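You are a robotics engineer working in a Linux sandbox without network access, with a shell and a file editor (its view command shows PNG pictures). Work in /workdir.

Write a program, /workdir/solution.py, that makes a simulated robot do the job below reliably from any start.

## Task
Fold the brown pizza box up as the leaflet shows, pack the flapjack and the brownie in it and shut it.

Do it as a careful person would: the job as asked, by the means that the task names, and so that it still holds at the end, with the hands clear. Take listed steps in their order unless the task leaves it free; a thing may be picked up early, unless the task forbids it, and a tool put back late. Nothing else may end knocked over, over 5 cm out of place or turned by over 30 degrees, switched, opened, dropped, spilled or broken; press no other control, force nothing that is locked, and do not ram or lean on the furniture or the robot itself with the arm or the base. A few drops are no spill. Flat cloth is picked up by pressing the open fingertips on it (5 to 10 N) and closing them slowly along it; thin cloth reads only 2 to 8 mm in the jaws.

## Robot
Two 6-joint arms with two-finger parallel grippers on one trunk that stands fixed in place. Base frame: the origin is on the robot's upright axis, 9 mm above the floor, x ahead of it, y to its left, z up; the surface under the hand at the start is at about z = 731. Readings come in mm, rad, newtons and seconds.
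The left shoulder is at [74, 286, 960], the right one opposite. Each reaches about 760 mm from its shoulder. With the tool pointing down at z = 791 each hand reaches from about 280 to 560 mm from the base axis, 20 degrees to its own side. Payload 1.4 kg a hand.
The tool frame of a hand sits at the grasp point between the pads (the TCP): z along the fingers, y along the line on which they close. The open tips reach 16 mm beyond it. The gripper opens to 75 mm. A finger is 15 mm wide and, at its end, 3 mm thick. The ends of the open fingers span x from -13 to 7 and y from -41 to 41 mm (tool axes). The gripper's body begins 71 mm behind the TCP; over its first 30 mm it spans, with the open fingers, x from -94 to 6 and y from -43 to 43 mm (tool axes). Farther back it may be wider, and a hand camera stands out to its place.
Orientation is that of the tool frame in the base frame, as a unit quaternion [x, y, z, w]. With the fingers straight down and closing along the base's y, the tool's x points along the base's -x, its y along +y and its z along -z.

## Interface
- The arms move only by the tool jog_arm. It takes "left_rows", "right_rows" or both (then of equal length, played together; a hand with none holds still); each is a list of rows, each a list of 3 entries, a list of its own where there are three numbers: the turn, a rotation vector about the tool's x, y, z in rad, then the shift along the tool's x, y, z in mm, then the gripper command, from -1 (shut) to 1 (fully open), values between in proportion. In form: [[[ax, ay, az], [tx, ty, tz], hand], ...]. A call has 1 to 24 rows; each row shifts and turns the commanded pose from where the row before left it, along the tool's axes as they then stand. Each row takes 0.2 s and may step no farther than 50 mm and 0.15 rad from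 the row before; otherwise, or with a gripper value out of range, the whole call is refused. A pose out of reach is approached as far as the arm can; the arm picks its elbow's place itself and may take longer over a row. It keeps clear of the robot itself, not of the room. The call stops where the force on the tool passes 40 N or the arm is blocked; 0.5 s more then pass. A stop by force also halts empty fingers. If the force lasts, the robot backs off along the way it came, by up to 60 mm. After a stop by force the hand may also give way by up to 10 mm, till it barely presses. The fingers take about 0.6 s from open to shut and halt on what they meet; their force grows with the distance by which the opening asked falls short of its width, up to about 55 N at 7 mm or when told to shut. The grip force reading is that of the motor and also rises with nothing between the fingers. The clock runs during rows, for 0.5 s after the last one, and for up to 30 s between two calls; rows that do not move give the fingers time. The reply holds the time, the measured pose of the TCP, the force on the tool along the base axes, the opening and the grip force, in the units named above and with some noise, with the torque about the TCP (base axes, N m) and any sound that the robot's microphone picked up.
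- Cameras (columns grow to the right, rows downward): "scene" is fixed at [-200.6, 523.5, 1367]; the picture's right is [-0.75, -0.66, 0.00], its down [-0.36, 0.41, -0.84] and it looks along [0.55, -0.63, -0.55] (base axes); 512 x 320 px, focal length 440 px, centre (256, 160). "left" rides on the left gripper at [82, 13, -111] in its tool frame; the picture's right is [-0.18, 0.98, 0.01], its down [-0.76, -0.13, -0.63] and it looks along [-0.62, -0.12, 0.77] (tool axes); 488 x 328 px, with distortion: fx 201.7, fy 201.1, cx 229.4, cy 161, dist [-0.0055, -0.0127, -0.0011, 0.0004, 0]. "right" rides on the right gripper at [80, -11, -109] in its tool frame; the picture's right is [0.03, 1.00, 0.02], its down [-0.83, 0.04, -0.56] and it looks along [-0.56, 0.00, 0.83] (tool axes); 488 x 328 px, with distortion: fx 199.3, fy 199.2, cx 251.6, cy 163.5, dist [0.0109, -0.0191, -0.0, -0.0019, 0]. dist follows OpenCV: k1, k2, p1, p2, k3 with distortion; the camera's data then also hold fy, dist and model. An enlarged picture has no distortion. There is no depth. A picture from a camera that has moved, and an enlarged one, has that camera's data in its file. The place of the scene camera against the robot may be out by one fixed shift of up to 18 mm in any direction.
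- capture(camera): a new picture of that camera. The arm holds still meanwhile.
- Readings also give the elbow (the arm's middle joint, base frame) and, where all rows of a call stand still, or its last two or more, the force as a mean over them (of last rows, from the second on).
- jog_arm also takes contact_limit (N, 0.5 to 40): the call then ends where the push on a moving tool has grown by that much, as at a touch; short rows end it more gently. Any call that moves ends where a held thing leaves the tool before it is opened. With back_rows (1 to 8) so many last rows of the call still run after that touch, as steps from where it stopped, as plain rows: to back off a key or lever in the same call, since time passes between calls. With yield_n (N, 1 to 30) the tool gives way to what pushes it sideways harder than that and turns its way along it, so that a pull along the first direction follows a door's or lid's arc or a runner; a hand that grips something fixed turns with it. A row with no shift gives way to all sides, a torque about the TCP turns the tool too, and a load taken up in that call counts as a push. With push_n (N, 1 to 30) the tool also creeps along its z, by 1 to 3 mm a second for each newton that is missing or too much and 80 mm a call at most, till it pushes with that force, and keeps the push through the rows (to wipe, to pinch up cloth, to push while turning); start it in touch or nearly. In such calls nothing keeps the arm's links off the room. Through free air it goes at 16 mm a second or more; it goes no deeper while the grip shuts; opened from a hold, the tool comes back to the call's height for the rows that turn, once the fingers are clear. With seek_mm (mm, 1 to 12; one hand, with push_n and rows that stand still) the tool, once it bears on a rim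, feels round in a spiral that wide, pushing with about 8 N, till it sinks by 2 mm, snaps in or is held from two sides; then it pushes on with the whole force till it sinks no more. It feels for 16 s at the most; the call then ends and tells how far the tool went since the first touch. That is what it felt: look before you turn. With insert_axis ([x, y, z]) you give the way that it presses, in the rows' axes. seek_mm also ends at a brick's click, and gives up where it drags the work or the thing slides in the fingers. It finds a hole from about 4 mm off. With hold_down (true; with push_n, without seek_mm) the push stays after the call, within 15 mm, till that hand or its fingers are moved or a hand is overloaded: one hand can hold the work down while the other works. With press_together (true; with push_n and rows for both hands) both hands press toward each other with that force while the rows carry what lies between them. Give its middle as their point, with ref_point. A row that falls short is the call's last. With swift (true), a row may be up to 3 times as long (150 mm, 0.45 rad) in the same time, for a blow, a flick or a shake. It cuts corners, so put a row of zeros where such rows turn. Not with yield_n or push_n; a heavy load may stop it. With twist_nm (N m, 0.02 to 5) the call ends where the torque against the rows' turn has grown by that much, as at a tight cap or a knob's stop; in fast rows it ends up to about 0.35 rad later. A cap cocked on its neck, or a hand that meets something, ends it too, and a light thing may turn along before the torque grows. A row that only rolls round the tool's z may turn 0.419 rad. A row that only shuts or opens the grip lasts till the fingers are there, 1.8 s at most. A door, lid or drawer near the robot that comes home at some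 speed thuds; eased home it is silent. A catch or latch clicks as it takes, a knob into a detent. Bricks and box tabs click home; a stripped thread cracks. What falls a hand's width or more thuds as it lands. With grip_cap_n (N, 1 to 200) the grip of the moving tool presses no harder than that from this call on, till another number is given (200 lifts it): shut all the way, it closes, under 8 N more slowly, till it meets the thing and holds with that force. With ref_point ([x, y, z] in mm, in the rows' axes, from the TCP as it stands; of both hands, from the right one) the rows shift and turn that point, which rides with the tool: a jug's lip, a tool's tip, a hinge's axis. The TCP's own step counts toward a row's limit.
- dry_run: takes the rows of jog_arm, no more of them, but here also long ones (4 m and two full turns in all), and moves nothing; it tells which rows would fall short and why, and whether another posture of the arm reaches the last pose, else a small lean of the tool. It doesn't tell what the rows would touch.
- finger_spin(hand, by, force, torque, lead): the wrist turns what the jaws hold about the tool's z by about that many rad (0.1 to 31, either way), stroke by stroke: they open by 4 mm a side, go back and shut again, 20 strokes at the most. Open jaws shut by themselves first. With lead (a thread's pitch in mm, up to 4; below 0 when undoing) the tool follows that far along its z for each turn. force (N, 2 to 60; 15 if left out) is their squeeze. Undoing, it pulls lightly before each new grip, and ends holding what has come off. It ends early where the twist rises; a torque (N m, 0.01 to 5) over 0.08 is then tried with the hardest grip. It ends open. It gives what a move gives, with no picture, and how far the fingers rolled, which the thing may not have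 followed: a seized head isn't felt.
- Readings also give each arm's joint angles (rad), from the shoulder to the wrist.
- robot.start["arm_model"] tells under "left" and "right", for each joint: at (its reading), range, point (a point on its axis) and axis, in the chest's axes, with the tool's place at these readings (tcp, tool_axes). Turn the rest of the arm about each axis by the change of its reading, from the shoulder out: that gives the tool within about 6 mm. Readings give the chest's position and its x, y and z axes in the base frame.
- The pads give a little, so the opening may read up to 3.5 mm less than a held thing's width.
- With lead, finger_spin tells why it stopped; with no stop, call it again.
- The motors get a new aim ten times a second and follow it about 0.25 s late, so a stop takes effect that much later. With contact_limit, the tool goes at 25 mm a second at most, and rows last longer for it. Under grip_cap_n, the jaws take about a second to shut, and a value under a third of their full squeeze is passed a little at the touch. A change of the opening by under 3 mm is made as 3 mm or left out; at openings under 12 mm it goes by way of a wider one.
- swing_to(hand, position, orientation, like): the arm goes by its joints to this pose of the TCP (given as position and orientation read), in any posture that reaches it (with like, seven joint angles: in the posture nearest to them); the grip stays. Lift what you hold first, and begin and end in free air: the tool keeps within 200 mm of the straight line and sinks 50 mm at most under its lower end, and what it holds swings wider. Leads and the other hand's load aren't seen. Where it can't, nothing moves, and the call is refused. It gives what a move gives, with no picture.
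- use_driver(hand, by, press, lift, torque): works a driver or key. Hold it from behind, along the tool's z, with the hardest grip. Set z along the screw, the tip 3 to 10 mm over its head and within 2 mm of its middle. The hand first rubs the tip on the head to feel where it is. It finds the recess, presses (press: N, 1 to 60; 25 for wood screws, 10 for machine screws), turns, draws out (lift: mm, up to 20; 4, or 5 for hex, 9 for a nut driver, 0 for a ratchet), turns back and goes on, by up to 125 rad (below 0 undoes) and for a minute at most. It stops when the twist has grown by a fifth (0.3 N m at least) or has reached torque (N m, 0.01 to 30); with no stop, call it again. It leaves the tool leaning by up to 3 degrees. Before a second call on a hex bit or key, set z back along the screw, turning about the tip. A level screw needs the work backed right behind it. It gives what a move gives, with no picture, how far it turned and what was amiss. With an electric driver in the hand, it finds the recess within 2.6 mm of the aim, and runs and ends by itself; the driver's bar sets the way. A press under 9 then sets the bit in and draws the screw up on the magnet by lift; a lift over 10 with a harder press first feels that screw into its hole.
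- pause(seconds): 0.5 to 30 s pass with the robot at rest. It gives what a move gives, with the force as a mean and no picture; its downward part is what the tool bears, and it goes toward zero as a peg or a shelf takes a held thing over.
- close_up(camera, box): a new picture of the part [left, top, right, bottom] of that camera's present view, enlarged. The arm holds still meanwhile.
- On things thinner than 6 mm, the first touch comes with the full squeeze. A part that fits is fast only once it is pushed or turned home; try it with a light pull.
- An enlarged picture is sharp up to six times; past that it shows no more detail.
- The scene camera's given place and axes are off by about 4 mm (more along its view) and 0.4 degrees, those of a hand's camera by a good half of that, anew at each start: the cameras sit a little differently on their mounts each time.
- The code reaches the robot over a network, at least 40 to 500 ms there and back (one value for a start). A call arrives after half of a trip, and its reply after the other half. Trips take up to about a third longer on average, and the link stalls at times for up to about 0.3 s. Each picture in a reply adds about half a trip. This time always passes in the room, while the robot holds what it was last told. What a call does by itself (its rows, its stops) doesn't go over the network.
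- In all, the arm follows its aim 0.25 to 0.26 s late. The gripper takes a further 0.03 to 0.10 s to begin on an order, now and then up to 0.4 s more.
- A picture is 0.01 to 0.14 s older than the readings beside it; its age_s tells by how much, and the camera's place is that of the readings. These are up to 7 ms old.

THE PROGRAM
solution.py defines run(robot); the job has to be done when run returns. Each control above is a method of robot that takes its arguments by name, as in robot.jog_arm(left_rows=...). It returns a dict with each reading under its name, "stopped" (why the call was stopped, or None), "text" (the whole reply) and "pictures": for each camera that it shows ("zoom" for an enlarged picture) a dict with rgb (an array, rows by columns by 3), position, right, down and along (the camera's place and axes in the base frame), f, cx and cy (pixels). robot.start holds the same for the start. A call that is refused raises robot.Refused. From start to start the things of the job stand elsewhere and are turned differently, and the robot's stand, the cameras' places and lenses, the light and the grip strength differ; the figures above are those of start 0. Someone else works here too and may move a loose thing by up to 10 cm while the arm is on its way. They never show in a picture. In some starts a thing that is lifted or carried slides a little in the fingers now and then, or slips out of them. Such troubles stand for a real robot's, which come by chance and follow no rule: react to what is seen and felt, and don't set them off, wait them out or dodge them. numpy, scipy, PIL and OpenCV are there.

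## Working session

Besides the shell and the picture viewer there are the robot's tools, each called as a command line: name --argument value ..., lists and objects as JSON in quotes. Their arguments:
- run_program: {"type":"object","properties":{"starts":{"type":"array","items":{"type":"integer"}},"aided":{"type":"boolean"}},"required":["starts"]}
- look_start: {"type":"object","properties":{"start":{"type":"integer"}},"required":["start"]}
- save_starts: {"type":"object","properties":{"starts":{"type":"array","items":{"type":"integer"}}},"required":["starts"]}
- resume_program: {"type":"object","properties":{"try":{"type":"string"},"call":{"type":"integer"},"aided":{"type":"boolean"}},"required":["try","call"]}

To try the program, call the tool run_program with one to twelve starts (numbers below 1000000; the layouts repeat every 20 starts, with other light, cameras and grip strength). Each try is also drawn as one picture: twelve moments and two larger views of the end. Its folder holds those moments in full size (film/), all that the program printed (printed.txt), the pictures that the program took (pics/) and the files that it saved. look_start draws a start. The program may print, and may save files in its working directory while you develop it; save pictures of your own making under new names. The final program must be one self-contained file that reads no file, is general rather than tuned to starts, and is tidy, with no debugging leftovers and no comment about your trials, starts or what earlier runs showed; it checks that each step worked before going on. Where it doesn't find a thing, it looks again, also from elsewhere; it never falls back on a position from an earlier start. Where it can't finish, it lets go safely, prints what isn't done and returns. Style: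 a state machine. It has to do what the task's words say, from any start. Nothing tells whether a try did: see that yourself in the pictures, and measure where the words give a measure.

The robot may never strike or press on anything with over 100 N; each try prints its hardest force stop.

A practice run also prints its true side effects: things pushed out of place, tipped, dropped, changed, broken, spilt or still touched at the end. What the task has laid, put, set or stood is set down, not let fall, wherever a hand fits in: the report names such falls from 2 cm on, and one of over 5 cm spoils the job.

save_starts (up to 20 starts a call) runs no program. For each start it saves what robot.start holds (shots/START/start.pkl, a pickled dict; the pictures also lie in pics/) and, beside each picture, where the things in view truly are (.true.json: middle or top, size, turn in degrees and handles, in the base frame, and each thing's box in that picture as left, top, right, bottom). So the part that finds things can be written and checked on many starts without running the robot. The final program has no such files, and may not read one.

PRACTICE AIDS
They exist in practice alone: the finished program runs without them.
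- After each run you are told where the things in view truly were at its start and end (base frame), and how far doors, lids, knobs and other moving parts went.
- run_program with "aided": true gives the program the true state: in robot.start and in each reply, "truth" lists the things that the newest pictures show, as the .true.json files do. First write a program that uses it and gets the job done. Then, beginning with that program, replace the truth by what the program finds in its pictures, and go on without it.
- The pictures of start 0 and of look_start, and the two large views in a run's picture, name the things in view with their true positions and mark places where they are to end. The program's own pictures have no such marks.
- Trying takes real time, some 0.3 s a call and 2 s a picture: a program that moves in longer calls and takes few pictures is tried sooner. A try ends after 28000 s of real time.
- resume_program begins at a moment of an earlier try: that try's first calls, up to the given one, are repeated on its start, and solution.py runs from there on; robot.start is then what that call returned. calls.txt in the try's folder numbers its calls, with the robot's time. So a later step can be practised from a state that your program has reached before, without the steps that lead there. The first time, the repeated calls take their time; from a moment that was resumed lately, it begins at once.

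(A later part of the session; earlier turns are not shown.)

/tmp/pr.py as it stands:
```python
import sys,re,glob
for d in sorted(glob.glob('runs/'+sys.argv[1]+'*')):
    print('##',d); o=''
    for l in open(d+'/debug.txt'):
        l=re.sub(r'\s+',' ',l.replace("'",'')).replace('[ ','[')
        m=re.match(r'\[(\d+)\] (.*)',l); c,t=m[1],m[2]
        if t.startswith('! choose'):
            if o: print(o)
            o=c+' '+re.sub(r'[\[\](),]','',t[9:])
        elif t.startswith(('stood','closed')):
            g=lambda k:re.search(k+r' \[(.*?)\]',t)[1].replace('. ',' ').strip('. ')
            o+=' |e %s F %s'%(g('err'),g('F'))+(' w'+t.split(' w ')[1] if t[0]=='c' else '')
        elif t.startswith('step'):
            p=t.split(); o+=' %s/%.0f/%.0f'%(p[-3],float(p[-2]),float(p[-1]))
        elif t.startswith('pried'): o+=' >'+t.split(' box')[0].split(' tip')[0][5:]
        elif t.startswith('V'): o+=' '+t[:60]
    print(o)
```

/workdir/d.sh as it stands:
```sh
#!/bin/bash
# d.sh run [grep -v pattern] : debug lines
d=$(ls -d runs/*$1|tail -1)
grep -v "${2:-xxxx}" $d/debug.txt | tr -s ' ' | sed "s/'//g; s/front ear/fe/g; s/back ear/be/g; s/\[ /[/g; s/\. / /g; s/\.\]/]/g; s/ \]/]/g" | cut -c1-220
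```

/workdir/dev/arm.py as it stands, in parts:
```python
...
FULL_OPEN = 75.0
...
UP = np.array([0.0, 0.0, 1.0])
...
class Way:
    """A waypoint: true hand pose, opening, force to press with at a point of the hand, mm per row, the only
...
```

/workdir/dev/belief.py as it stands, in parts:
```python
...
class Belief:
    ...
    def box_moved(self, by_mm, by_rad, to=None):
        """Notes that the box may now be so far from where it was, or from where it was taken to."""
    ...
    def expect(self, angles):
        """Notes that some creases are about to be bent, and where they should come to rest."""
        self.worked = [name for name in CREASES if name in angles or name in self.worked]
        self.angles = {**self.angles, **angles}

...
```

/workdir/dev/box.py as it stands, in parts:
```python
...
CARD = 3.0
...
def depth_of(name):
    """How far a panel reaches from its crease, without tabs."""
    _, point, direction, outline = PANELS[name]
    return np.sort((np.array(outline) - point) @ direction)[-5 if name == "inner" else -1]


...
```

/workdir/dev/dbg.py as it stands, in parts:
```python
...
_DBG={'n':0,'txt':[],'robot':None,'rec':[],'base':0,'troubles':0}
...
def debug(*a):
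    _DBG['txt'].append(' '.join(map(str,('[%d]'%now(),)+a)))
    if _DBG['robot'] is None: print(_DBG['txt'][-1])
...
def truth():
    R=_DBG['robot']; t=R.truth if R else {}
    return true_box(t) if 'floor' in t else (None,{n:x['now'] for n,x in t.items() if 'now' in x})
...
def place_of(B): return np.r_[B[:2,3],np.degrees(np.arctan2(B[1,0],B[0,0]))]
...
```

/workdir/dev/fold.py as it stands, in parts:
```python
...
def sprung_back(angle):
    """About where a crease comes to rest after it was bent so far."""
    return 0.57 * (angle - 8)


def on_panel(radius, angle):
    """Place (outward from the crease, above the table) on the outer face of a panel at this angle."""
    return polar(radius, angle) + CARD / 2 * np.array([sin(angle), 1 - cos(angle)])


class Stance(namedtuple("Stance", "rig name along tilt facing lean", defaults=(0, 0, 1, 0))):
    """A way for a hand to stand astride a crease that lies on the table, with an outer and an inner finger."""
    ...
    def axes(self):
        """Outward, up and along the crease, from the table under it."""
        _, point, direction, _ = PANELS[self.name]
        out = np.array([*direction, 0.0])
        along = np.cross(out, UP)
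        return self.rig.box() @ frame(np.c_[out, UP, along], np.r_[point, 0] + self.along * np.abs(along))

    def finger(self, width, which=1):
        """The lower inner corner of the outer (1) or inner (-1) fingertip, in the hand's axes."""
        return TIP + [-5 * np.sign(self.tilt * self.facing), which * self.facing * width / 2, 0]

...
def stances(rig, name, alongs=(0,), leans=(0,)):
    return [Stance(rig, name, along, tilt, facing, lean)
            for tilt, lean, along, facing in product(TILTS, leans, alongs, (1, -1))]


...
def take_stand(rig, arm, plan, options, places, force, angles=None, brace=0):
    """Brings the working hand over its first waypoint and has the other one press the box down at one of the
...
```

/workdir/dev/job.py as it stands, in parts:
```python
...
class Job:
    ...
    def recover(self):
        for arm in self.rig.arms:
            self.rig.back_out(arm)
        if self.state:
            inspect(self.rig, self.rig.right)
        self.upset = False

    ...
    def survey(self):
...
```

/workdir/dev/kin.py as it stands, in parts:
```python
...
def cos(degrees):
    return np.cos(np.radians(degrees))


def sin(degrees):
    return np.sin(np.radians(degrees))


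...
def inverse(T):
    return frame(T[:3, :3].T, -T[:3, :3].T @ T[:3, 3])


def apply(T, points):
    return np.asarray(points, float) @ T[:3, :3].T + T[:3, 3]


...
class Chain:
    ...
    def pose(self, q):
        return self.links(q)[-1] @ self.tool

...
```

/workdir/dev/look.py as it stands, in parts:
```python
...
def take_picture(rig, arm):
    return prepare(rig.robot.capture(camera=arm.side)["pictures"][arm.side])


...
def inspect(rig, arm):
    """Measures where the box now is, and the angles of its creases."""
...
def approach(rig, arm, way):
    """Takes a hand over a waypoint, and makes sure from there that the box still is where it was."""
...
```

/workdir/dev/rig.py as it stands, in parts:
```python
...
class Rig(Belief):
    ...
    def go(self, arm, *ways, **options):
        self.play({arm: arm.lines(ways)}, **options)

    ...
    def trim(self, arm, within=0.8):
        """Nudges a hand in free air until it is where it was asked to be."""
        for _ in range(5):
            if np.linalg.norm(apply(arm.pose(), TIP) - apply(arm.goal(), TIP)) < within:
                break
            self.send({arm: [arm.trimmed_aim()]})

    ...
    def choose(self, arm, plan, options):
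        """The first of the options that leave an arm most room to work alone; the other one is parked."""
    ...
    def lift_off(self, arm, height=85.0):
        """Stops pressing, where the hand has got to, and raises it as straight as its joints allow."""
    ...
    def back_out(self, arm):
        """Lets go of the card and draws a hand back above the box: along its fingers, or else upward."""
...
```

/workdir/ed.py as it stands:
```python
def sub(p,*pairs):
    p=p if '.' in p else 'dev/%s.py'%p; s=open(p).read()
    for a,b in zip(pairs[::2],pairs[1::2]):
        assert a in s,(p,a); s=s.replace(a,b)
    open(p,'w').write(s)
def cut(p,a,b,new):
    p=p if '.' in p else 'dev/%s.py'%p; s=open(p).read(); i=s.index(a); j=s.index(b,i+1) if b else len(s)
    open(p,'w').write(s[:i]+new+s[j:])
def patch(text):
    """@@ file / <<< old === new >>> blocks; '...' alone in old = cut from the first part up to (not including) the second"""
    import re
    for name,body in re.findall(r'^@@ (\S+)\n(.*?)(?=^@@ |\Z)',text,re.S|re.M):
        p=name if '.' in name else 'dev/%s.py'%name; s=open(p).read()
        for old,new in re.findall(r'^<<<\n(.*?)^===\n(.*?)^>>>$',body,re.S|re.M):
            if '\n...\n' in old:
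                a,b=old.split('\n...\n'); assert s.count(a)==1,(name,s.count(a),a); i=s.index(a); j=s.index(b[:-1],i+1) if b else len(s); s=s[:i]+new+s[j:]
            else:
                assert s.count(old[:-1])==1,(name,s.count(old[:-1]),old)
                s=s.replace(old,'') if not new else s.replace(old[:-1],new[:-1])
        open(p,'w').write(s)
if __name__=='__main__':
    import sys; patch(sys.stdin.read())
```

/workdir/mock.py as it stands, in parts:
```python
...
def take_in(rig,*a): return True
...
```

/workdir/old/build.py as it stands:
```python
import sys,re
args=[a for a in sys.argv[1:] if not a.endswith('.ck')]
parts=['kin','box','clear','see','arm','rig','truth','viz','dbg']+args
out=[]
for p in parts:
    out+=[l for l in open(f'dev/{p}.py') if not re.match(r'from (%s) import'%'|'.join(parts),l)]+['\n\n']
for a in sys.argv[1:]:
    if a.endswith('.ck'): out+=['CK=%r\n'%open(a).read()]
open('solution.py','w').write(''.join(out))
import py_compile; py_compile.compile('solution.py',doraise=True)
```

```bash
cd /workdir
cat > /tmp/e3.py <<'E'
def experiment(job):
    rig=job.rig; job.survey()
    name='side+'; arm=rig.right
    def plan(s):
        return [s.way((55,85),14,50), s.way(on_panel(48,20),-12,50,(-15,3)), s.way((48,0),14,50,(-15,0)), s._replace(tilt=25).way(on_panel(48,20),-12,50,(-15,3))]
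    opts=[Stance(rig,name,0,0,f,14) for f in (1,-1)]
    base=take_stand(rig,arm,plan,opts,[(-40,25),(-55,30),(-70,30)],21,brace=6*opts[0].axes()[:3,0])
    rig.expect({name:0})
    ang=lambda: truth()[1][name]
    off=rig.places[-1]-place_of(truth()[0])*[1,1,np.pi/180]
    k=int(rig.places[-1][0])%3
    for mode,rel,tilt in VARIANTS[4*k:]+VARIANTS[:4*k]:
        s=base._replace(tilt=tilt); rig.places[-1]=off+place_of(truth()[0])*[1,1,np.pi/180]
        W=50 if mode=='A' else 62
        def at(place,push=(0,0),step=4,a=0,op=None): return s.way(place,rel-a,W,push,step=step,opening=op)
        def where(): return apply(inverse(s.axes())@arm.pose(),s.finger(arm.width))
        def Fh(): return (s.axes()[:3,:3].T@arm.force)
        def Ln(): return -np.degrees(np.arcsin((s.axes()[:3,:3].T@arm.pose()[:3,1])[1]*s.facing))
        def rolled(angle,spare,push):
            reach=on_panel(48,angle)+(spare+3,-CARD)
            return s.way((-spare-3,CARD),-np.degrees(np.arctan2(reach[1],reach[0])),np.linalg.norm(reach),push,-1,48+spare,4.5)
        try:
            r0=ang()
            if r0>1:
                rig.go(arm,s.way((36,25),8,50,step=12),s.way((36,3),8,50,(0,-8)),rest=6); rig.go(arm,s.way((36,25),8,50,step=8))
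            r1=ang()
            rig.go(arm,at((55,25),step=12),at((55,7),step=12),grip_cap_n=200); rig.trim(arm,1.5)
            rig.go(arm,at((54,0),step=3),at((54,0),(0,-5)),at((48,0),(-11,-3),2),at((48,0),(-6,-14),2),at((48,0),(-15 if mode=='A' else -10,-10),2))
            p0=where(); out=['r %.0f>%.0f a0 %.1f'%(r0,r1,ang())]; a=0; lost=lambda:where()[0]<p0[0]-15
            if mode=='A':
                while ang()<18.5 and a<34 and not lost():
                    a+=4; th=ang()+3; a1=ang()
                    way=lambda P:at(on_panel(48,a)+(0,p0[1]),(-P,(min(th,20)*.28-P*sin(th))/cos(th)),3,th)
                    rig.go(arm,way(15))
                Ps=(13.5,12,10.5,9,7.5,6,4.5,3,0)
            else:
                for a,spare in ((0,9.6),(9,6.4),(15,3.2),(20,0)):
                    a1=max(ang(),a1 if a else 0); rig.go(arm,rolled(a,spare+3.2,(-10,-20)),rolled(a,spare,(-10,-20)))
                way=lambda P:rolled(20,0,(-P,-20)); Ps=(8,6,4,2,0,-2,-4)
            if ang()>a1: a1=ang()
            out.append('at %.1f rel %.1f G %.0f'%(a1,Ln()+a1,rig.robot.log[-1][2]['right_gripper_force'])); last='EARLY'
            for P in Ps:
                if ang()<a1-5 or lost(): break
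                last='held %.1f at F %s'%(ang(),Fh().round())
                rig.go(arm,way(P),rest=2); last+=' lost at %g'%P
            debug('V',mode,rel,tilt*s.facing,*out,last)
            rig.lift_off(arm,35); rig.go(arm,at((55,35),step=10))
        except Trouble as t:
            debug('V',mode,rel,tilt,str(t)[:80])
            try: rig.back_out(arm)
            except Trouble: break
    raise Stop
globals()['VARIANTS']=[('A',8,0),('A',12,25),('B',3,0),('A',5,25),('A',12,0),('A',8,25),('B',3,25),('A',5,0),('A',8,-20),('A',18,0),('A',12,-20),('A',18,25)]
experiment(job)
E
python3 build.py wall=1200 "do=$(cat /tmp/e3.py)"
```

```text
(no output)
```

run_program --starts '[40,23,31]' --aided true

```text
start 40: the program ran to its end; ended at 805 s after 567 calls; force stops 0; side effects: bake box is still touched; bake box right side is still touched; picture: runs/066_start40/film.png
truly, at the start (base frame, mm): brown pizza box middle [324.0, -229.0, 733.0], turned 166.0 degrees; flapjack middle [310.0, 154.0, 752.0], turned 110.0 degrees; brown pizza box inside top [324.0, -231.0, 734.0], turned 166.0 degrees; brownie middle [377.0, 212.0, 752.0], turned -80.0 degrees; brown pizza box right side middle [217.0, -203.0, 733.0], turned to 0.0 degrees (shut 90.0, open 0.0); brown pizza box right front ear middle [245.0, -89.0, 733.0], turned to -0.0 degrees (shut 90.0, open 0.0); brown pizza box front wall middle [352.0, -117.0, 733.0], turned to -0.0 degrees (shut 90.0, open 0.0); brown pizza box wall top middle [359.0, -90.0, 733.0], turned to -0.0 degrees (shut 90.0, open 0.0); brown pizza box right back ear middle [190.0, -315.0, 733.0], turned to 0.0 degrees (shut 90.0, open 0.0); brown pizza box back wall middle [297.0, -342.0, 733.0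], turned to -0.0 degrees (shut 90.0, open 0.0); brown pizza box inner wall middle [365.0, -64.0, 733.0], turned to 0.0 degrees (shut 90.0, open 0.0); brown pizza box left side middle [432.0, -256.0, 733.0], turned to 0.0 degrees (shut 90.0, open 0.0); tray bake board middle [329.0, 182.0, 737.0], turned -68.0 degrees; brown pizza box left front ear middle [460.0, -142.0, 733.0], turned to -0.0 degrees (shut 90.0, open 0.0); brown pizza box left back ear middle [404.0, -368.0, 733.0], turned to 0.0 degrees (shut 90.0, open 0.0); brown pizza box lid middle [270.0, -449.0, 733.0], turned to 0.0 degrees (shut 90.0, open 0.0)
truly, at the end (base frame, mm): brown pizza box middle [320.0, -233.0, 733.0], turned 164.0 degrees; flapjack middle [310.0, 154.0, 752.0], turned 110.0 degrees; brown pizza box inside top [319.0, -235.0, 734.0], turned 164.0 degrees; brownie middle [377.0, 212.0, 752.0], turned -80.0 degrees; brown pizza box left side middle [426.0, -264.0, 736.0], turned to 7.2 degrees (shut 90.0, open 0.0); brown pizza box right side middle [214.0, -202.0, 733.0], turned to -0.0 degrees (shut 90.0, open 0.0); brown pizza box right front ear middle [247.0, -89.0, 733.0], turned to 0.0 degrees (shut 90.0, open 0.0); brown pizza box front wall middle [353.0, -122.0, 733.0], turned to 0.0 degrees (shut 90.0, open 0.0); brown pizza box wall top middle [360.0, -96.0, 733.0], turned to -0.0 degrees (shut 90.0, open 0.0); brown pizza box left back ear middle [393.0, -375.0, 736.0], turned to 0.0 degrees (shut 90.0, open 0.0); brown pizza box left front ear middle [459.0, -151.0, 736.0], turned to 0.0 degrees (shut 90.0, open 0.0); brown pizza box inner wall middle [368.0, -70.0, 733.0], turned to -0.0 degrees (shut 90.0, open 0.0); brown pizza box right back ear middle [182.0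, -312.0, 733.0], turned to 0.0 degrees (shut 90.0, open 0.0); brown pizza box back wall middle [287.0, -344.0, 733.0], turned to 0.0 degrees (shut 90.0, open 0.0); yellow t-shirt middle [589.0, -100.0, 763.0], its own corners (two of the hem, then the upper outer ends) [[510.0, -98.0, 733.0], [582.0, -95.0, 733.0], [630.0, -202.0, 732.0], [541.0, -19.0, 732.0]], the middle of its top edge [671.0, -129.0, 736.0], 21% lying open; brown pizza box left lid wing middle [352.0, -482.0, 733.0], turned to -0.0 degrees (shut 90.0, open 0.0)
truly, parts that move: brown pizza box right side turns from 90 (shut) to 0 (open) degrees: 0 at the start, 0 to 0 on the way, -0 at the end; brown pizza box right front ear turns from 90 (shut) to 0 (open) degrees: -0 at the start, -0 to 0.1 on the way, 0 at the end; brown pizza box front wall turns from 90 (shut) to 0 (open) degrees: -0 at the start, -0 to 0.1 on the way, 0 at the end; brown pizza box wall top turns from 90 (shut) to 0 (open) degrees: -0 at the start, -0 to -0 on the way, -0 at the end; brown pizza box right back ear turns from 90 (shut) to 0 (open) degrees: 0 at the start, 0 to 0 on the way, 0 at the end; brown pizza box back wall turns from 90 (shut) to 0 (open) degrees: -0 at the start, -0 to -0 on the way, 0 at the end; brown pizza box inner wall turns from 90 (shut) to 0 (open) degrees: 0 at the start, 0 to 0 on the way, -0 at the end; brown pizza box left side turns from 90 (shut) to 0 (open) degrees: 0 at the start, 0 to 23.7 on the way, 7.2 at the end

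start 23: the program ran to its end; ended at 261 s after 178 calls; force stops 1, the hardest at 40 N; side effects: bake box inner is still touched; picture: runs/066_start23/film.png
truly, at the start (base frame, mm): brown pizza box middle [306.0, -191.0, 751.0], turned 169.0 degrees; flapjack middle [302.0, 97.0, 769.0], turned 99.0 degrees; brown pizza box inside top [305.0, -193.0, 752.0], turned 169.0 degrees; brownie middle [388.0, 106.0, 769.0], turned -59.0 degrees; brown pizza box back wall middle [283.0, -305.0, 751.0], turned to -0.0 degrees (shut 90.0, open 0.0); brown pizza box left side middle [414.0, -213.0, 751.0], turned to 0.0 degrees (shut 90.0, open 0.0); brown pizza box left back ear middle [391.0, -326.0, 751.0], turned to 0.0 degrees (shut 90.0, open 0.0); brown pizza box right side middle [197.0, -170.0, 751.0], turned to 0.0 degrees (shut 90.0, open 0.0); brown pizza box right back ear middle [175.0, -283.0, 751.0], turned to 0.0 degrees (shut 90.0, open 0.0); brown pizza box front wall middle [328.0, -78.0, 751.0], turned to -0.0 degrees (shut 90.0, open 0.0); brown pizza box left front ear middle [437.0, -98.0, 751.0], turned to -0.0 degrees (shut 90.0, open 0.0); brown pizza box lid middle [261.0, -413.0, 751.0], turned to 0.0 degrees (shut 90.0, open 0.0); brown pizza box wall top middle [334.0, -51.0, 751.0], turned to -0.0 degrees (shut 90.0, open 0.0); brown pizza box left lid wing middle [359.0, -436.0, 751.0], turned to 0.0 degrees (shut 90.0, open 0.0); brown pizza box right front ear middle [220.0, -55.0, 751.0], turned to -0.0 degrees (shut 90.0, open 0.0); brown pizza box inner wall middle [339.0, -25.0, 751.0], turned to 0.0 degrees (shut 90.0, open 0.0)
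truly, at the end (base frame, mm): brown pizza box middle [116.0, -217.0, 751.0], turned 146.0 degrees; flapjack middle [302.0, 97.0, 769.0], turned 99.0 degrees; brown pizza box inside top [115.0, -219.0, 752.0], turned 146.0 degrees; brownie middle [388.0, 106.0, 769.0], turned -59.0 degrees; brown pizza box left front ear middle [274.0, -181.0, 751.0], turned to 0.0 degrees (shut 90.0, open 0.0); brown pizza box wall top middle [196.0, -98.0, 751.0], turned to 0.1 degrees (shut 90.0, open 0.0); brown pizza box front wall middle [181.0, -121.0, 751.0], turned to -0.0 degrees (shut 90.0, open 0.0); brown pizza box inner wall middle [211.0, -76.0, 751.0], turned to 0.1 degrees (shut 90.0, open 0.0); brown pizza box left side middle [208.0, -279.0, 751.0], turned to -0.0 degrees (shut 90.0, open 0.0); brown pizza box right front ear middle [90.0, -58.0, 750.0], turned to -0.4 degrees (shut 90.0, open 0.0); brown pizza box right side middle [24.0, -156.0, 751.0], turned to -0.2 degrees (shut 90.0, open 0.0); brown pizza box left back ear middle [144.0, -375.0, 751.0], turned to 0.1 degrees (shut 90.0, open 0.0); brown pizza box back wall middle [52.0, -314.0, 751.0], turned to 0.0 degrees (shut 90.0, open 0.0); tray bake board middle [341.0, 110.0, 754.0], turned -95.0 degrees; yellow t-shirt middle [596.0, -137.0, 781.0], its own corners (two of the hem, then the upper outer ends) [[517.0, -132.0, 751.0], [589.0, -132.0, 751.0], [633.0, -241.0, 750.0], [551.0, -54.0, 750.0]], the middle of its top edge [676.0, -169.0, 754.0], 21% lying open; brown pizza box right back ear middle [-39.0, -252.0, 751.0], turned to 0.3 degrees (shut 90.0, open 0.0)
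truly, parts that move: brown pizza box back wall turns from 90 (shut) to 0 (open) degrees: -0 at the start, -0 to 0.2 on the way, 0 at the end; brown pizza box left side turns from 90 (shut) to 0 (open) degrees: 0 at the start, 0 to 3.6 on the way, -0 at the end; brown pizza box left back ear turns from 90 (shut) to 0 (open) degrees: 0 at the start, 0 to 0.1 on the way, 0.1 at the end; brown pizza box right side turns from 90 (shut) to 0 (open) degrees: 0 at the start, -0.2 to 0.1 on the way, -0.2 at the end; brown pizza box right back ear turns from 90 (shut) to 0 (open) degrees: 0 at the start, 0 to 0.3 on the way, 0.3 at the end; brown pizza box front wall turns from 90 (shut) to 0 (open) degrees: -0 at the start, -0 to 0.1 on the way, -0 at the end; brown pizza box left front ear turns from 90 (shut) to 0 (open) degrees: -0 at the start, -0 to -0 on the way, 0 at the end; brown pizza box lid turns from 90 (shut) to 0 (open) degrees: 0 at the start, 0 to 0 on the way, 0 at the end

start 31: the program ran to its end; ended at 422 s after 269 calls; force stops 1, the hardest at 40 N; side effects: none; picture: runs/066_start31/film.png
truly, at the start (base frame, mm): brown pizza box middle [322.0, -188.0, 748.0], turned -179.0 degrees; flapjack middle [405.0, 179.0, 767.0], turned -80.0 degrees; brown pizza box inside top [322.0, -190.0, 750.0], turned -179.0 degrees; brownie middle [319.0, 189.0, 767.0], turned -95.0 degrees; brown pizza box right side middle [211.0, -190.0, 748.0], turned to 0.0 degrees (shut 90.0, open 0.0); brown pizza box front wall middle [319.0, -72.0, 748.0], turned to -0.0 degrees (shut 90.0, open 0.0); brown pizza box back wall middle [324.0, -304.0, 748.0], turned to -0.0 degrees (shut 90.0, open 0.0); brown pizza box right front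 ear middle [209.0, -73.0, 748.0], turned to -0.0 degrees (shut 90.0, open 0.0); brown pizza box right back ear middle [213.0, -305.0, 748.0], turned to 0.0 degrees (shut 90.0, open 0.0); brown pizza box wall top middle [319.0, -45.0, 748.0], turned to -0.0 degrees (shut 90.0, open 0.0); brown pizza box left side middle [432.0, -186.0, 748.0], turned to 0.0 degrees (shut 90.0, open 0.0); brown pizza box inner wall middle [318.0, -18.0, 748.0], turned to 0.0 degrees (shut 90.0, open 0.0); brown pizza box left front ear middle [430.0, -69.0, 748.0], turned to -0.0 degrees (shut 90.0, open 0.0); brown pizza box left back ear middle [434.0, -301.0, 748.0], turned to 0.0 degrees (shut 90.0, open 0.0); brown pizza box lid middle [326.0, -414.0, 748.0], turned to 0.0 degrees (shut 90.0, open 0.0); tray bake board middle [352.0, 195.0, 752.0], turned -94.0 degrees
truly, at the end (base frame, mm): brown pizza box middle [190.0, -182.0, 748.0], turned 172.0 degrees; flapjack middle [405.0, 179.0, 767.0], turned -80.0 degrees; brownie middle [319.0, 189.0, 767.0], turned -95.0 degrees; brown pizza box left side middle [299.0, -198.0, 748.0], turned to 0.0 degrees (shut 90.0, open 0.0); brown pizza box left front ear middle [316.0, -82.0, 748.0], turned to 0.2 degrees (shut 90.0, open 0.0); brown pizza box left back ear middle [282.0, -312.0, 748.0], turned to 0.5 degrees (shut 90.0, open 0.0); brown pizza box front wall middle [207.0, -67.0, 748.0], turned to 0.0 degrees (shut 90.0, open 0.0); brown pizza box back wall middle [173.0, -297.0, 748.0], turned to 0.0 degrees (shut 90.0, open 0.0); brown pizza box wall top middle [211.0, -40.0, 748.0], turned to -0.0 degrees (shut 90.0, open 0.0); brown pizza box inner wall middle [215.0, -14.0, 748.0], turned to 0.0 degrees (shut 90.0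, open 0.0); brown pizza box right front ear middle [97.0, -50.0, 748.0], turned to -0.3 degrees (shut 90.0, open 0.0); brown pizza box right back ear middle [64.0, -280.0, 748.0], turned to 0.1 degrees (shut 90.0, open 0.0); brown pizza box left lid wing middle [256.0, -424.0, 748.0], turned to 0.0 degrees (shut 90.0, open 0.0); brown pizza box lid middle [157.0, -406.0, 748.0], turned to -0.0 degrees (shut 90.0, open 0.0); brown pizza box right lid wing middle [56.0, -394.0, 748.0], turned to 0.0 degrees (shut 90.0, open 0.0); yellow t-shirt middle [628.0, -67.0, 778.0], its own corners (two of the hem, then the upper outer ends) [[549.0, -71.0, 748.0], [621.0, -63.0, 748.0], [677.0, -166.0, 748.0], [573.0, 10.0, 748.0]], the middle of its top edge [711.0, -90.0, 752.0], 21% lying open
truly, parts that move: brown pizza box right side turns from 90 (shut) to 0 (open) degrees: 0 at the start, 0 to 0.2 on the way, 0.1 at the end; brown pizza box front wall turns from 90 (shut) to 0 (open) degrees: -0 at the start, -0 to 0.1 on the way, 0 at the end; brown pizza box back wall turns from 90 (shut) to 0 (open) degrees: -0 at the start, -0 to -0 on the way, 0 at the end; brown pizza box right front ear turns from 90 (shut) to 0 (open) degrees: -0 at the start, -0.3 to -0 on the way, -0.3 at the end; brown pizza box right back ear turns from 90 (shut) to 0 (open) degrees: 0 at the start, 0 to 0.2 on the way, 0.1 at the end; brown pizza box wall top turns from 90 (shut) to 0 (open) degrees: -0 at the start, -0 to -0 on the way, -0 at the end; brown pizza box left side turns from 90 (shut) to 0 (open) degrees: 0 at the start, 0 to 6.3 on the way, 0 at the end; brown pizza box inner wall turns from 90 (shut) to 0 (open) degrees: 0 at the start, 0 to 0 on the way, 0 at the end
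```

```bash
cd /workdir && for s in 40 23 31; do ./d.sh 066_start$s "look\|reset\|lens\|leaflet" | cut -c1-150; done
```

```text
[73] ! choose ((side+, 0, 0, 1, 14), ((-70, 30), 115, 38, -1)) 1.5
[112] V A 8 0 r -0>-0 a0 -0.0 at 21.7 rel 13.4 G 7 held 21.5 at F [10 -4 1] lost at 6
[154] V A 12 25 r 8>5 a0 4.9 at 20.3 rel 14.7 G 7 held 19.9 at F [11 -4 3] lost at 7.5
[196] V B 3 0 r 7>5 a0 4.7 at 20.7 rel 7.4 G 7 held 21.3 at F [2 16 -1] lost at -4
[234] V A 5 25 r 8>5 a0 4.9 at 22.9 rel 10.8 G 4 held 23.7 at F [7 3 5] lost at 6
[278] V A 12 0 r 10>5 a0 5.3 at 19.5 rel 13.6 G 6 held 19.8 at F [7 -5 0] lost at 4.5
[320] V A 8 25 r 7>5 a0 4.8 at 20.0 rel 11.0 G 7 held 19.8 at F [8 -4 2] lost at 4.5
[358] V B 3 25 r 7>5 a0 4.7 at 21.5 rel 8.2 G 11 held 18.8 at F [1 16 2] lost at -4
[404] V A 5 0 r 8>5 a0 5.2 at 19.7 rel 6.5 G 5 held 19.7 at F [4 4 3] lost at 3
[432] [0.2, 0.58, 2.05, 0.48, 1.96, 2.06]
[432] V A 8 -20 the right hand cant reach
[471] V A 18 0 r 5>5 a0 4.6 at 19.5 rel 18.0 G 7 held 19.0 at F [8 -4 0] lost at 3
[515] V A 12 -20 r 7>5 a0 4.6 at 20.7 rel 16.0 G 6 held 18.4 at F [8 -5 -2] lost at 3
[563] V A 18 25 r 7>5 a0 4.7 at 20.5 rel 20.4 G 7 held 19.8 at F [7 -5 2] lost at 3
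[567] end t=805 wall=1171 cpu=13
[79] ! choose ((side+, 0, 0, 1, 14), ((-70, 30), 115, 38, -1)) 7.8
[94] [0.26, 0.69, 1.75, 0.9, 1.84, 2.05]
[94] V A 8 -20 the right hand cant reach
[111] V A 18 0 a move was cut short: stopped in row 3 (left hand): the force on the tool passed
[142] [0.24, 0.65, 1.7, 1.07, 1.8, 2.05]
[142] V A 12 -20 the right hand cant reach
[156] V A 18 25 r 0>0 a0 -0.0 at 0.4 rel 33.4 G 2 EARLY
[161] ! dry right hand would fall short: row 10, 11, 12, 13 (row 10: the arm would meet the robots body; short by 6.0 mm and 0.017 rad; no clear postu
[161] V A 8 0 a hand would come too near to the robot
[165] ! dry right hand would fall short: row 10, 11, 12, 13, 14, 15, 16 (row 10: the arm would meet the robots body; short by 9.0 mm and 0.017 rad; no
[165] V A 12 25 a hand would come too near to the robot
[167] ! dry right hand would fall short: row 11, 12, 13, 14, 15, 16 (row 11: the arm would meet the robots body; short by 12.0 mm and 0.035 rad; no cl
[167] V B 3 0 a hand would come too near to the robot
[169] ! dry right hand would fall short: row 10, 11, 12, 13, 14, 15, 16 (row 10: the arm would meet the robots body; short by 12.0 mm and 0.035 rad; n
[169] V A 5 25 a hand would come too near to the robot
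[171] ! dry right hand would fall short: row 12, 13, 14, 15, 16 (row 12: the arm would meet the robots body; short by 9.0 mm and 0.035 rad; no clear p
[171] V A 12 0 a hand would come too near to the robot
[173] ! dry right hand would fall short: row 10, 11, 12, 13, 14, 15, 16 (row 10: the arm would meet the robots body; short by 10.0 mm and 0.017 rad; n
[173] V A 8 25 a hand would come too near to the robot
[175] ! dry right hand would fall short: row 10, 11, 12, 13, 14, 15, 16, 17 (row 10: the arm would meet the robots body; short by 7.0 mm and 0.017 rad
[175] V B 3 25 a hand would come too near to the robot
[177] ! dry right hand would fall short: row 11, 12, 13, 14, 15, 16 (row 11: the arm would meet the robots body; short by 9.0 mm and 0.035 rad; no cle
[177] V A 5 0 a hand would come too near to the robot
[178] end t=261 wall=284 cpu=9
[85] ! choose ((side+, 0, 0, 1, 14), ((-55, 30), 115, 38, -1)) 5.9
[108] V A 8 0 a move was cut short: stopped in row 4 (left hand): the force on the tool passed
[123] V A 12 25 r -0>-0 a0 -0.0 at -0.0 rel 31.7 G 0 EARLY
[134] ! dry right hand would fall short: row 13, 14, 15, 16, 17, 18 (row 13: the arm would meet the other arm; short by 4.0 mm and 0.017 rad; another 
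[134] V B 3 0 a hand would come too near to the robot
[146] ! dry right hand would fall short: row 11, 12, 13, 14, 15, 16, 17 (row 11: the arm would meet the robots body; short by 3.0 mm and 0.017 rad; no
[146] V A 5 25 a hand would come too near to the robot
[156] ! dry right hand would fall short: row 16, 17, 18 (row 16: the arm would meet the other arm; short by 6.0 mm and 0.017 rad; another posture of t
[156] V A 12 0 a hand would come too near to the robot
[168] ! dry right hand would fall short: row 12, 13, 14, 15, 16, 17 (row 12: the arm would meet the robots body; short by 7.0 mm and 0.017 rad; no cle
[168] V A 8 25 a hand would come too near to the robot
[172] ! dry right hand would fall short: row 5, 6, 7 (row 5: the arm would meet the other arm; short by 3.0 mm and 0.0 rad; another posture of the arm
[172] V B 3 25 a hand would come too near to the robot
[186] ! dry right hand would fall short: row 15, 16, 17, 18 (row 15: the arm would meet the other arm; short by 9.0 mm and 0.035 rad; another posture 
[186] V A 5 0 a hand would come too near to the robot
[202] ! dry right hand would fall short: row 12, 13, 14, 15, 16, 17, 18 (row 12: the arm would meet the other arm; short by 4.0 mm and 0.017 rad; no c
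[202] V A 8 -20 a hand would come too near to the robot
[219] ! dry right hand would fall short: row 16, 17, 18 (row 16: the arm would meet the other arm; short by 5.0 mm and 0.017 rad; no clear posture rea
[219] V A 18 0 a hand would come too near to the robot
[233] ! dry right hand would fall short: row 8, 9, 10, 11, 12, 13, 14, 15, 16, 17, 18, 24 (row 8: the arm would meet the other arm; short by 7.0 mm an
[233] V A 12 -20 a hand would come too near to the robot
[249] ! dry right hand would fall short: row 16, 17, 18 (row 16: the arm would meet the other arm; short by 5.0 mm and 0.017 rad; no clear posture rea
[249] V A 18 25 a hand would come too near to the robot
[250] end t=421 wall=421 cpu=10
```

```bash
cd /workdir
python3 ed.py <<'E'
@@ arm
<<<
        self.force = np.array(reply.get(self.side + "_mean force", reply[self.side + "_wrist_force"]))
===
        self.force = np.array(reply.get(self.side + "_mean force", reply[self.side + "_wrist_force"]))
        self.torque = 1000 * np.array(reply[self.side + "_torque"])
>>>
@@ fold
<<<
def pry_up(rig, name, lean, to_angle):
...
def bend_over(
===
def pry_up(rig, name, to_angle):
    """Lifts a flat panel's edge off the table. The inner finger presses the blank down, the outer one pinches the cut
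    edge, and the hand rolls about the inner one. If the edge slips, it stays a little higher and is taken anew."""
    arm, depth, load = rig.right, depth_of(name), (-1.5, -28)
    foot, lean = depth + 5 - FULL_OPEN, 3.2
    SHARE, CAP, GENTLE = getattr(rig, 'variant', (0.6, 11, 0))  #DEV

    def standing(stance, height, force=0.0, step=3):
        return Way(stance.way((foot, height), lean, FULL_OPEN, which=-1).pose, FULL_OPEN, -force * UP, step, touch=())

    def rolled(stance, angle, span, push=load, opening=depth - 3):
        reach = on_panel(depth, angle) - (depth - span, CARD)
        return stance.way((foot + FULL_OPEN - span, CARD), -np.degrees(np.arctan2(reach[1], reach[0])), span, push, -1,
                          opening, 4.5)

    def plan(stance):
        return [standing(stance, CARD, 28), rolled(stance, to_angle, depth + 12), standing(stance, 85)]

    def outer_share():
        return 0.5 + stance.axes()[:3, 2] @ arm.torque / (26 * FULL_OPEN)

    stance = rig.choose(arm, plan, stances(rig, name, (0,) if name == "inner" else (0, -25, 25)))
    approach(rig, arm, plan(stance)[0])
    rig.expect({name: sprung_back(to_angle)})
    for attempt in range(4):
        rig.go(arm, standing(stance, 10, step=12), grip_cap_n=200)
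        rig.trim(arm, 1.2)
        rig.go(arm, standing(stance, CARD), standing(stance, CARD, 26, 8))
        log = ['%.2f' % outer_share()]  #DEV
        for _ in range(5):
            if abs(outer_share() - SHARE) < 0.18:
                break
            lean -= 1.6 * np.clip(outer_share() - SHARE, -0.6, 0.6)
            rig.go(arm, standing(stance, CARD, 26))
            log += ['%.2f' % outer_share()]  #DEV
        closing = stance.way((foot, CARD), lean, FULL_OPEN, load, -1, depth - 3, 100)
        rig.go(arm, closing, rest=5, grip_cap_n=CAP)
        span = arm.width
        log += ['L%.1f span %.0f' % (lean, span - depth), gauge(rig, arm, stance)]  #DEV
        for angle in (14,) if GENTLE and not attempt else (9, 14, 18, 22, 28, to_angle):
            if arm.width > depth:
                rig.go(arm, rolled(stance, angle, span))
                log += [gauge(rig, arm, stance)]  #DEV
        held, angle = arm.width > depth, min(angle, 20)
        if held and angle < 20:
            held, angle = False, 3
        if span > depth:
            rig.go(arm, rolled(stance, angle * held + 3, span), rolled(stance, angle * held + 3, span, (0, -4), span + 3))
        rig.lift_off(arm, 22)
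        debug("pry", name, (SHARE, CAP, GENTLE), *log, "rest", watch(rig))  #DEV
        if held:
            break
        rig.box_moved(3, 0.02, rig.places[-1] + 4 * stance.axes()[:3, 0])
        rig.go(arm, standing(stance, 85, step=15))
        rig.take_in(arm, take_picture(rig, arm))
    rig.lift_off(arm)


>>>
@@ job
<<<
PRY_LEANS = (3, 4.5, 2, 3.5, 1, 5.5)
===
>>>
<<<
pry_up, name, PRY_LEANS[self.strokes[pry_up, name] % len(PRY_LEANS)], to_angle)
===
pry_up, name, to_angle)
>>>
@@ dbg
<<<
def watch(rig):
===
def gauge(rig,arm,stance):
    if not _DBG['robot']: return ''
    return '%s/%.0f/%.0f/%.0f'%(watch(rig),arm.width,rig.robot.log[-1][2][arm.side+'_gripper_force'],stance.axes()[:3,0]@arm.force)
def watch(rig):
>>>
E
sed -i "s/^pry=lambda n:.*/pry=lambda n:lambda r:g['pry_up'](r,n,52 if n=='inner' else 42)/" feas.py
grep -n "wrist_force" mock.py | cut -c1-260
cat > /tmp/e2.py <<'E'
def experiment(job):
    rig=job.rig; job.survey(); k=int(rig.places[-1][0]+rig.places[-1][1])
    V=[(.6,11,0),(.6,11,1),(.8,11,0),(.6,8,0)]
    for i,name in enumerate(('side+','wing+','flap','wing-','side-')):
        try:
            rig.variant=V[(k+i)%4]; rig.chosen=Counter(); pry_up(rig,name,42); inspect(rig,rig.right)
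        except Trouble as t:
            debug('V',name,str(t)[:80])
            if 'room' not in str(t): job.state=1; job.recover()
    raise Stop
experiment(job)
E
```

```text
(no output)
```

```bash
cd /workdir && cat mock.py | cut -c1-250
```

```text
"""Ideal-physics mock: mock.py [starts] ; imported by feasibility scripts"""
import sys,pickle,json,runpy,traceback,os,numpy as np
os.system('python3 build.py -o /tmp/mock_sol_%d.py'%os.getpid())
G=runpy.run_path('/tmp/mock_sol_%d.py'%os.getpid()); g=G['main'].__globals__; os.remove('/tmp/mock_sol_%d.py'%os.getpid())
class Mock:
    class Refused(Exception): pass
    def __init__(s,i):
        s.i=i; s.start=pickle.load(open(f'shots/{i}/start.pkl','rb')); t={}
        for c in ('scene','right','left'): t.update({x['name']:x for x in json.load(open(f'shots/{i}/pics/000_{c}.true.json'))['things']})
        s.T=g['truth_of']({'truth':list(t.values())})
N=[0]; WORST=[]; VERB=[True]
def send(self,rows,rest=1,**o):
    N[0]+=max(map(len,rows.values()))+rest+3
    for a,r in rows.items(): a.aim=r[-1][0]
    S=[g['arm_spheres'](a,a.wanted,a.opening) for a in self.arms]; d=(g['sphere_gap'](*S),min(40-g['trunk_lack'](g['arm_spheres'](a,a.aim,a.opening))/1.5 for a in self.arms))
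    d+=(min(a.chain.margin(a.aim) for a in self.arms),); WORST.append(d)
    if VERB[0] and (d[0]<10 or d[1]<29 or d[2]<.03): print('close: hands %.0f trunk %.0f margin %.2f'%d,[f.name for f in traceback.extract_stack()[3:-2]])
    for a in self.arms: a.q=a.wanted.copy(); a.width=a.opening if a.opening else 51
    if self.left.push[2]<-25: self.heard='click, click'
R=g['Rig']; R.send=send; R.reset=R.trim=R.wait=lambda *a,**k:0
def take_in(rig,*a): return True
g['line_marks']=g['shape_report']=lambda *a:0; g['find_shape']=lambda v,a,w:a
R.take_in=take_in; g['take_picture']=g['record']=g['fingertip_picture']=g['bar_error']=lambda *a,**k:0
g['find_lens']=lambda arm,p:arm.lens[:3,3].copy()
def put(rig,x,y,yaw):
    rig.places=[np.array([x,y,yaw],float)]
def find_box(rig):
    B=g['true_box'](rig.robot.T)[0]; put(rig,*B[:2,3],np.arctan2(B[1,0],B[0,0]))
    for a in rig.arms: a.errors[5]=740-B[2,3]
    next(g['overviews'](rig,rig.right,[(340,-210)],400))
LEAF={0:(592,-484,-96),1:(725,-442,-96),2:(625,-446,-88),3:(623,-535,-108),4:(664,-407,-93),6:(610,-528,-88),7:(583,-541,-87),9:(683,-459,-87),10:(643,-479,-104),12:(677,-414,-81),19:(622,-452,-96)}
SHIRT={0:(589,-100),1:(632,-57),2:(597,-61),3:(596,-137),4:(604,-8),6:(613,-111),7:(589,-150),9:(621,-59),10:(599,-87),12:(599,-9),16:(621,-125),18:(598,-107),19:(605,-80)}
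def find_things(rig):
    next(g['overviews'](rig,rig.right,[(560,-260),(500,-260)],400)); next(g['overviews'](rig,rig.left,[(370,160)],400))
    T=rig.robot.T; b=T.get('tray bake board') or dict(centre=np.mean([T[n]['centre'] for n in('flapjack','brownie')],0).tolist(),size=[180,200],yaw=-90)
    B,ly,fr=g['Block'],g['lying'],g['frame']; i=rig.robot.i
    th={'board':B(ly(*b['centre'][:2],np.radians(b['yaw']),740),np.r_[np.divide(b['size'][:2],2),30])}
    if i in SHIRT: th['cloth']=B(ly(*SHIRT[i],0,740),np.array([72,72,45]))
    if i in LEAF:
        x,y,a=LEAF[i]; half=np.array([60,210,153])
        th['leaflet']=B(ly(x,y,np.radians(a+90),740)@fr(origin=(-96,210,0))@fr(g['turn']([0,np.pi/6,0]))@fr(origin=half*[1,-1,1]),half)
    return th
def find_bars(rig):
    if not hasattr(rig,'bars'): rig.bars=[g['lying'](*b['centre'][:2],np.radians(b['yaw']),770) for b in (rig.robot.T[n] for n in('flapjack','brownie'))]
    assert len(list(g['overviews'](rig,rig.left,[rig.things['board'].pose[:2,3],rig.box()[:2,3]+(0,20)],300)))==2
    return rig.bars
PB=g['pack_bar']
def pack_bar(rig,slot,bar): PB(rig,slot,bar); bar[:]=rig.box()@g['lying'](slot,-2,np.pi/2,23)
g.update(find_box=find_box,find_things=find_things,find_bars=find_bars,pack_bar=pack_bar,fit_bar=lambda p,c,b:(b,1))
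D=g['debug']; LACK=[]
def debug(*a):
    if a[0]=='! choose': LACK.append(a[3])
    if a[0]=='! travel': LACK.append(a[2]-8)
    if VERB[0] and (isinstance(a[0],list) or (str(a[0]).startswith('!') and (VERB[0]>1 or a[0]!='! choose' or a[3]>8))): D(*a,[f.name for f in traceback.extract_stack()[4:-2]])
g['debug']=debug; g['OPT']['troubles']=0
if __name__=='__main__':
    VERB[0]=1+('-v' in sys.argv)
    for i in filter(str.isdigit,sys.argv[1:]):
        N[0]=0
        try: g['main'](Mock(int(i))); print(i,'ok',N[0]*.2,'s')
        except g['Stop']: print(i,'stopped')
```

```bash
cd /workdir && export OMP_NUM_THREADS=1 && python3 feas.py one pside+ 350 -160 0 && python3 build.py wall=1000 "do=$(cat /tmp/e2.py)"
```

```text
[0] ! choose  [('side+', 0, 0, 1, 0)] 0.0 ['choose']
  0 
```

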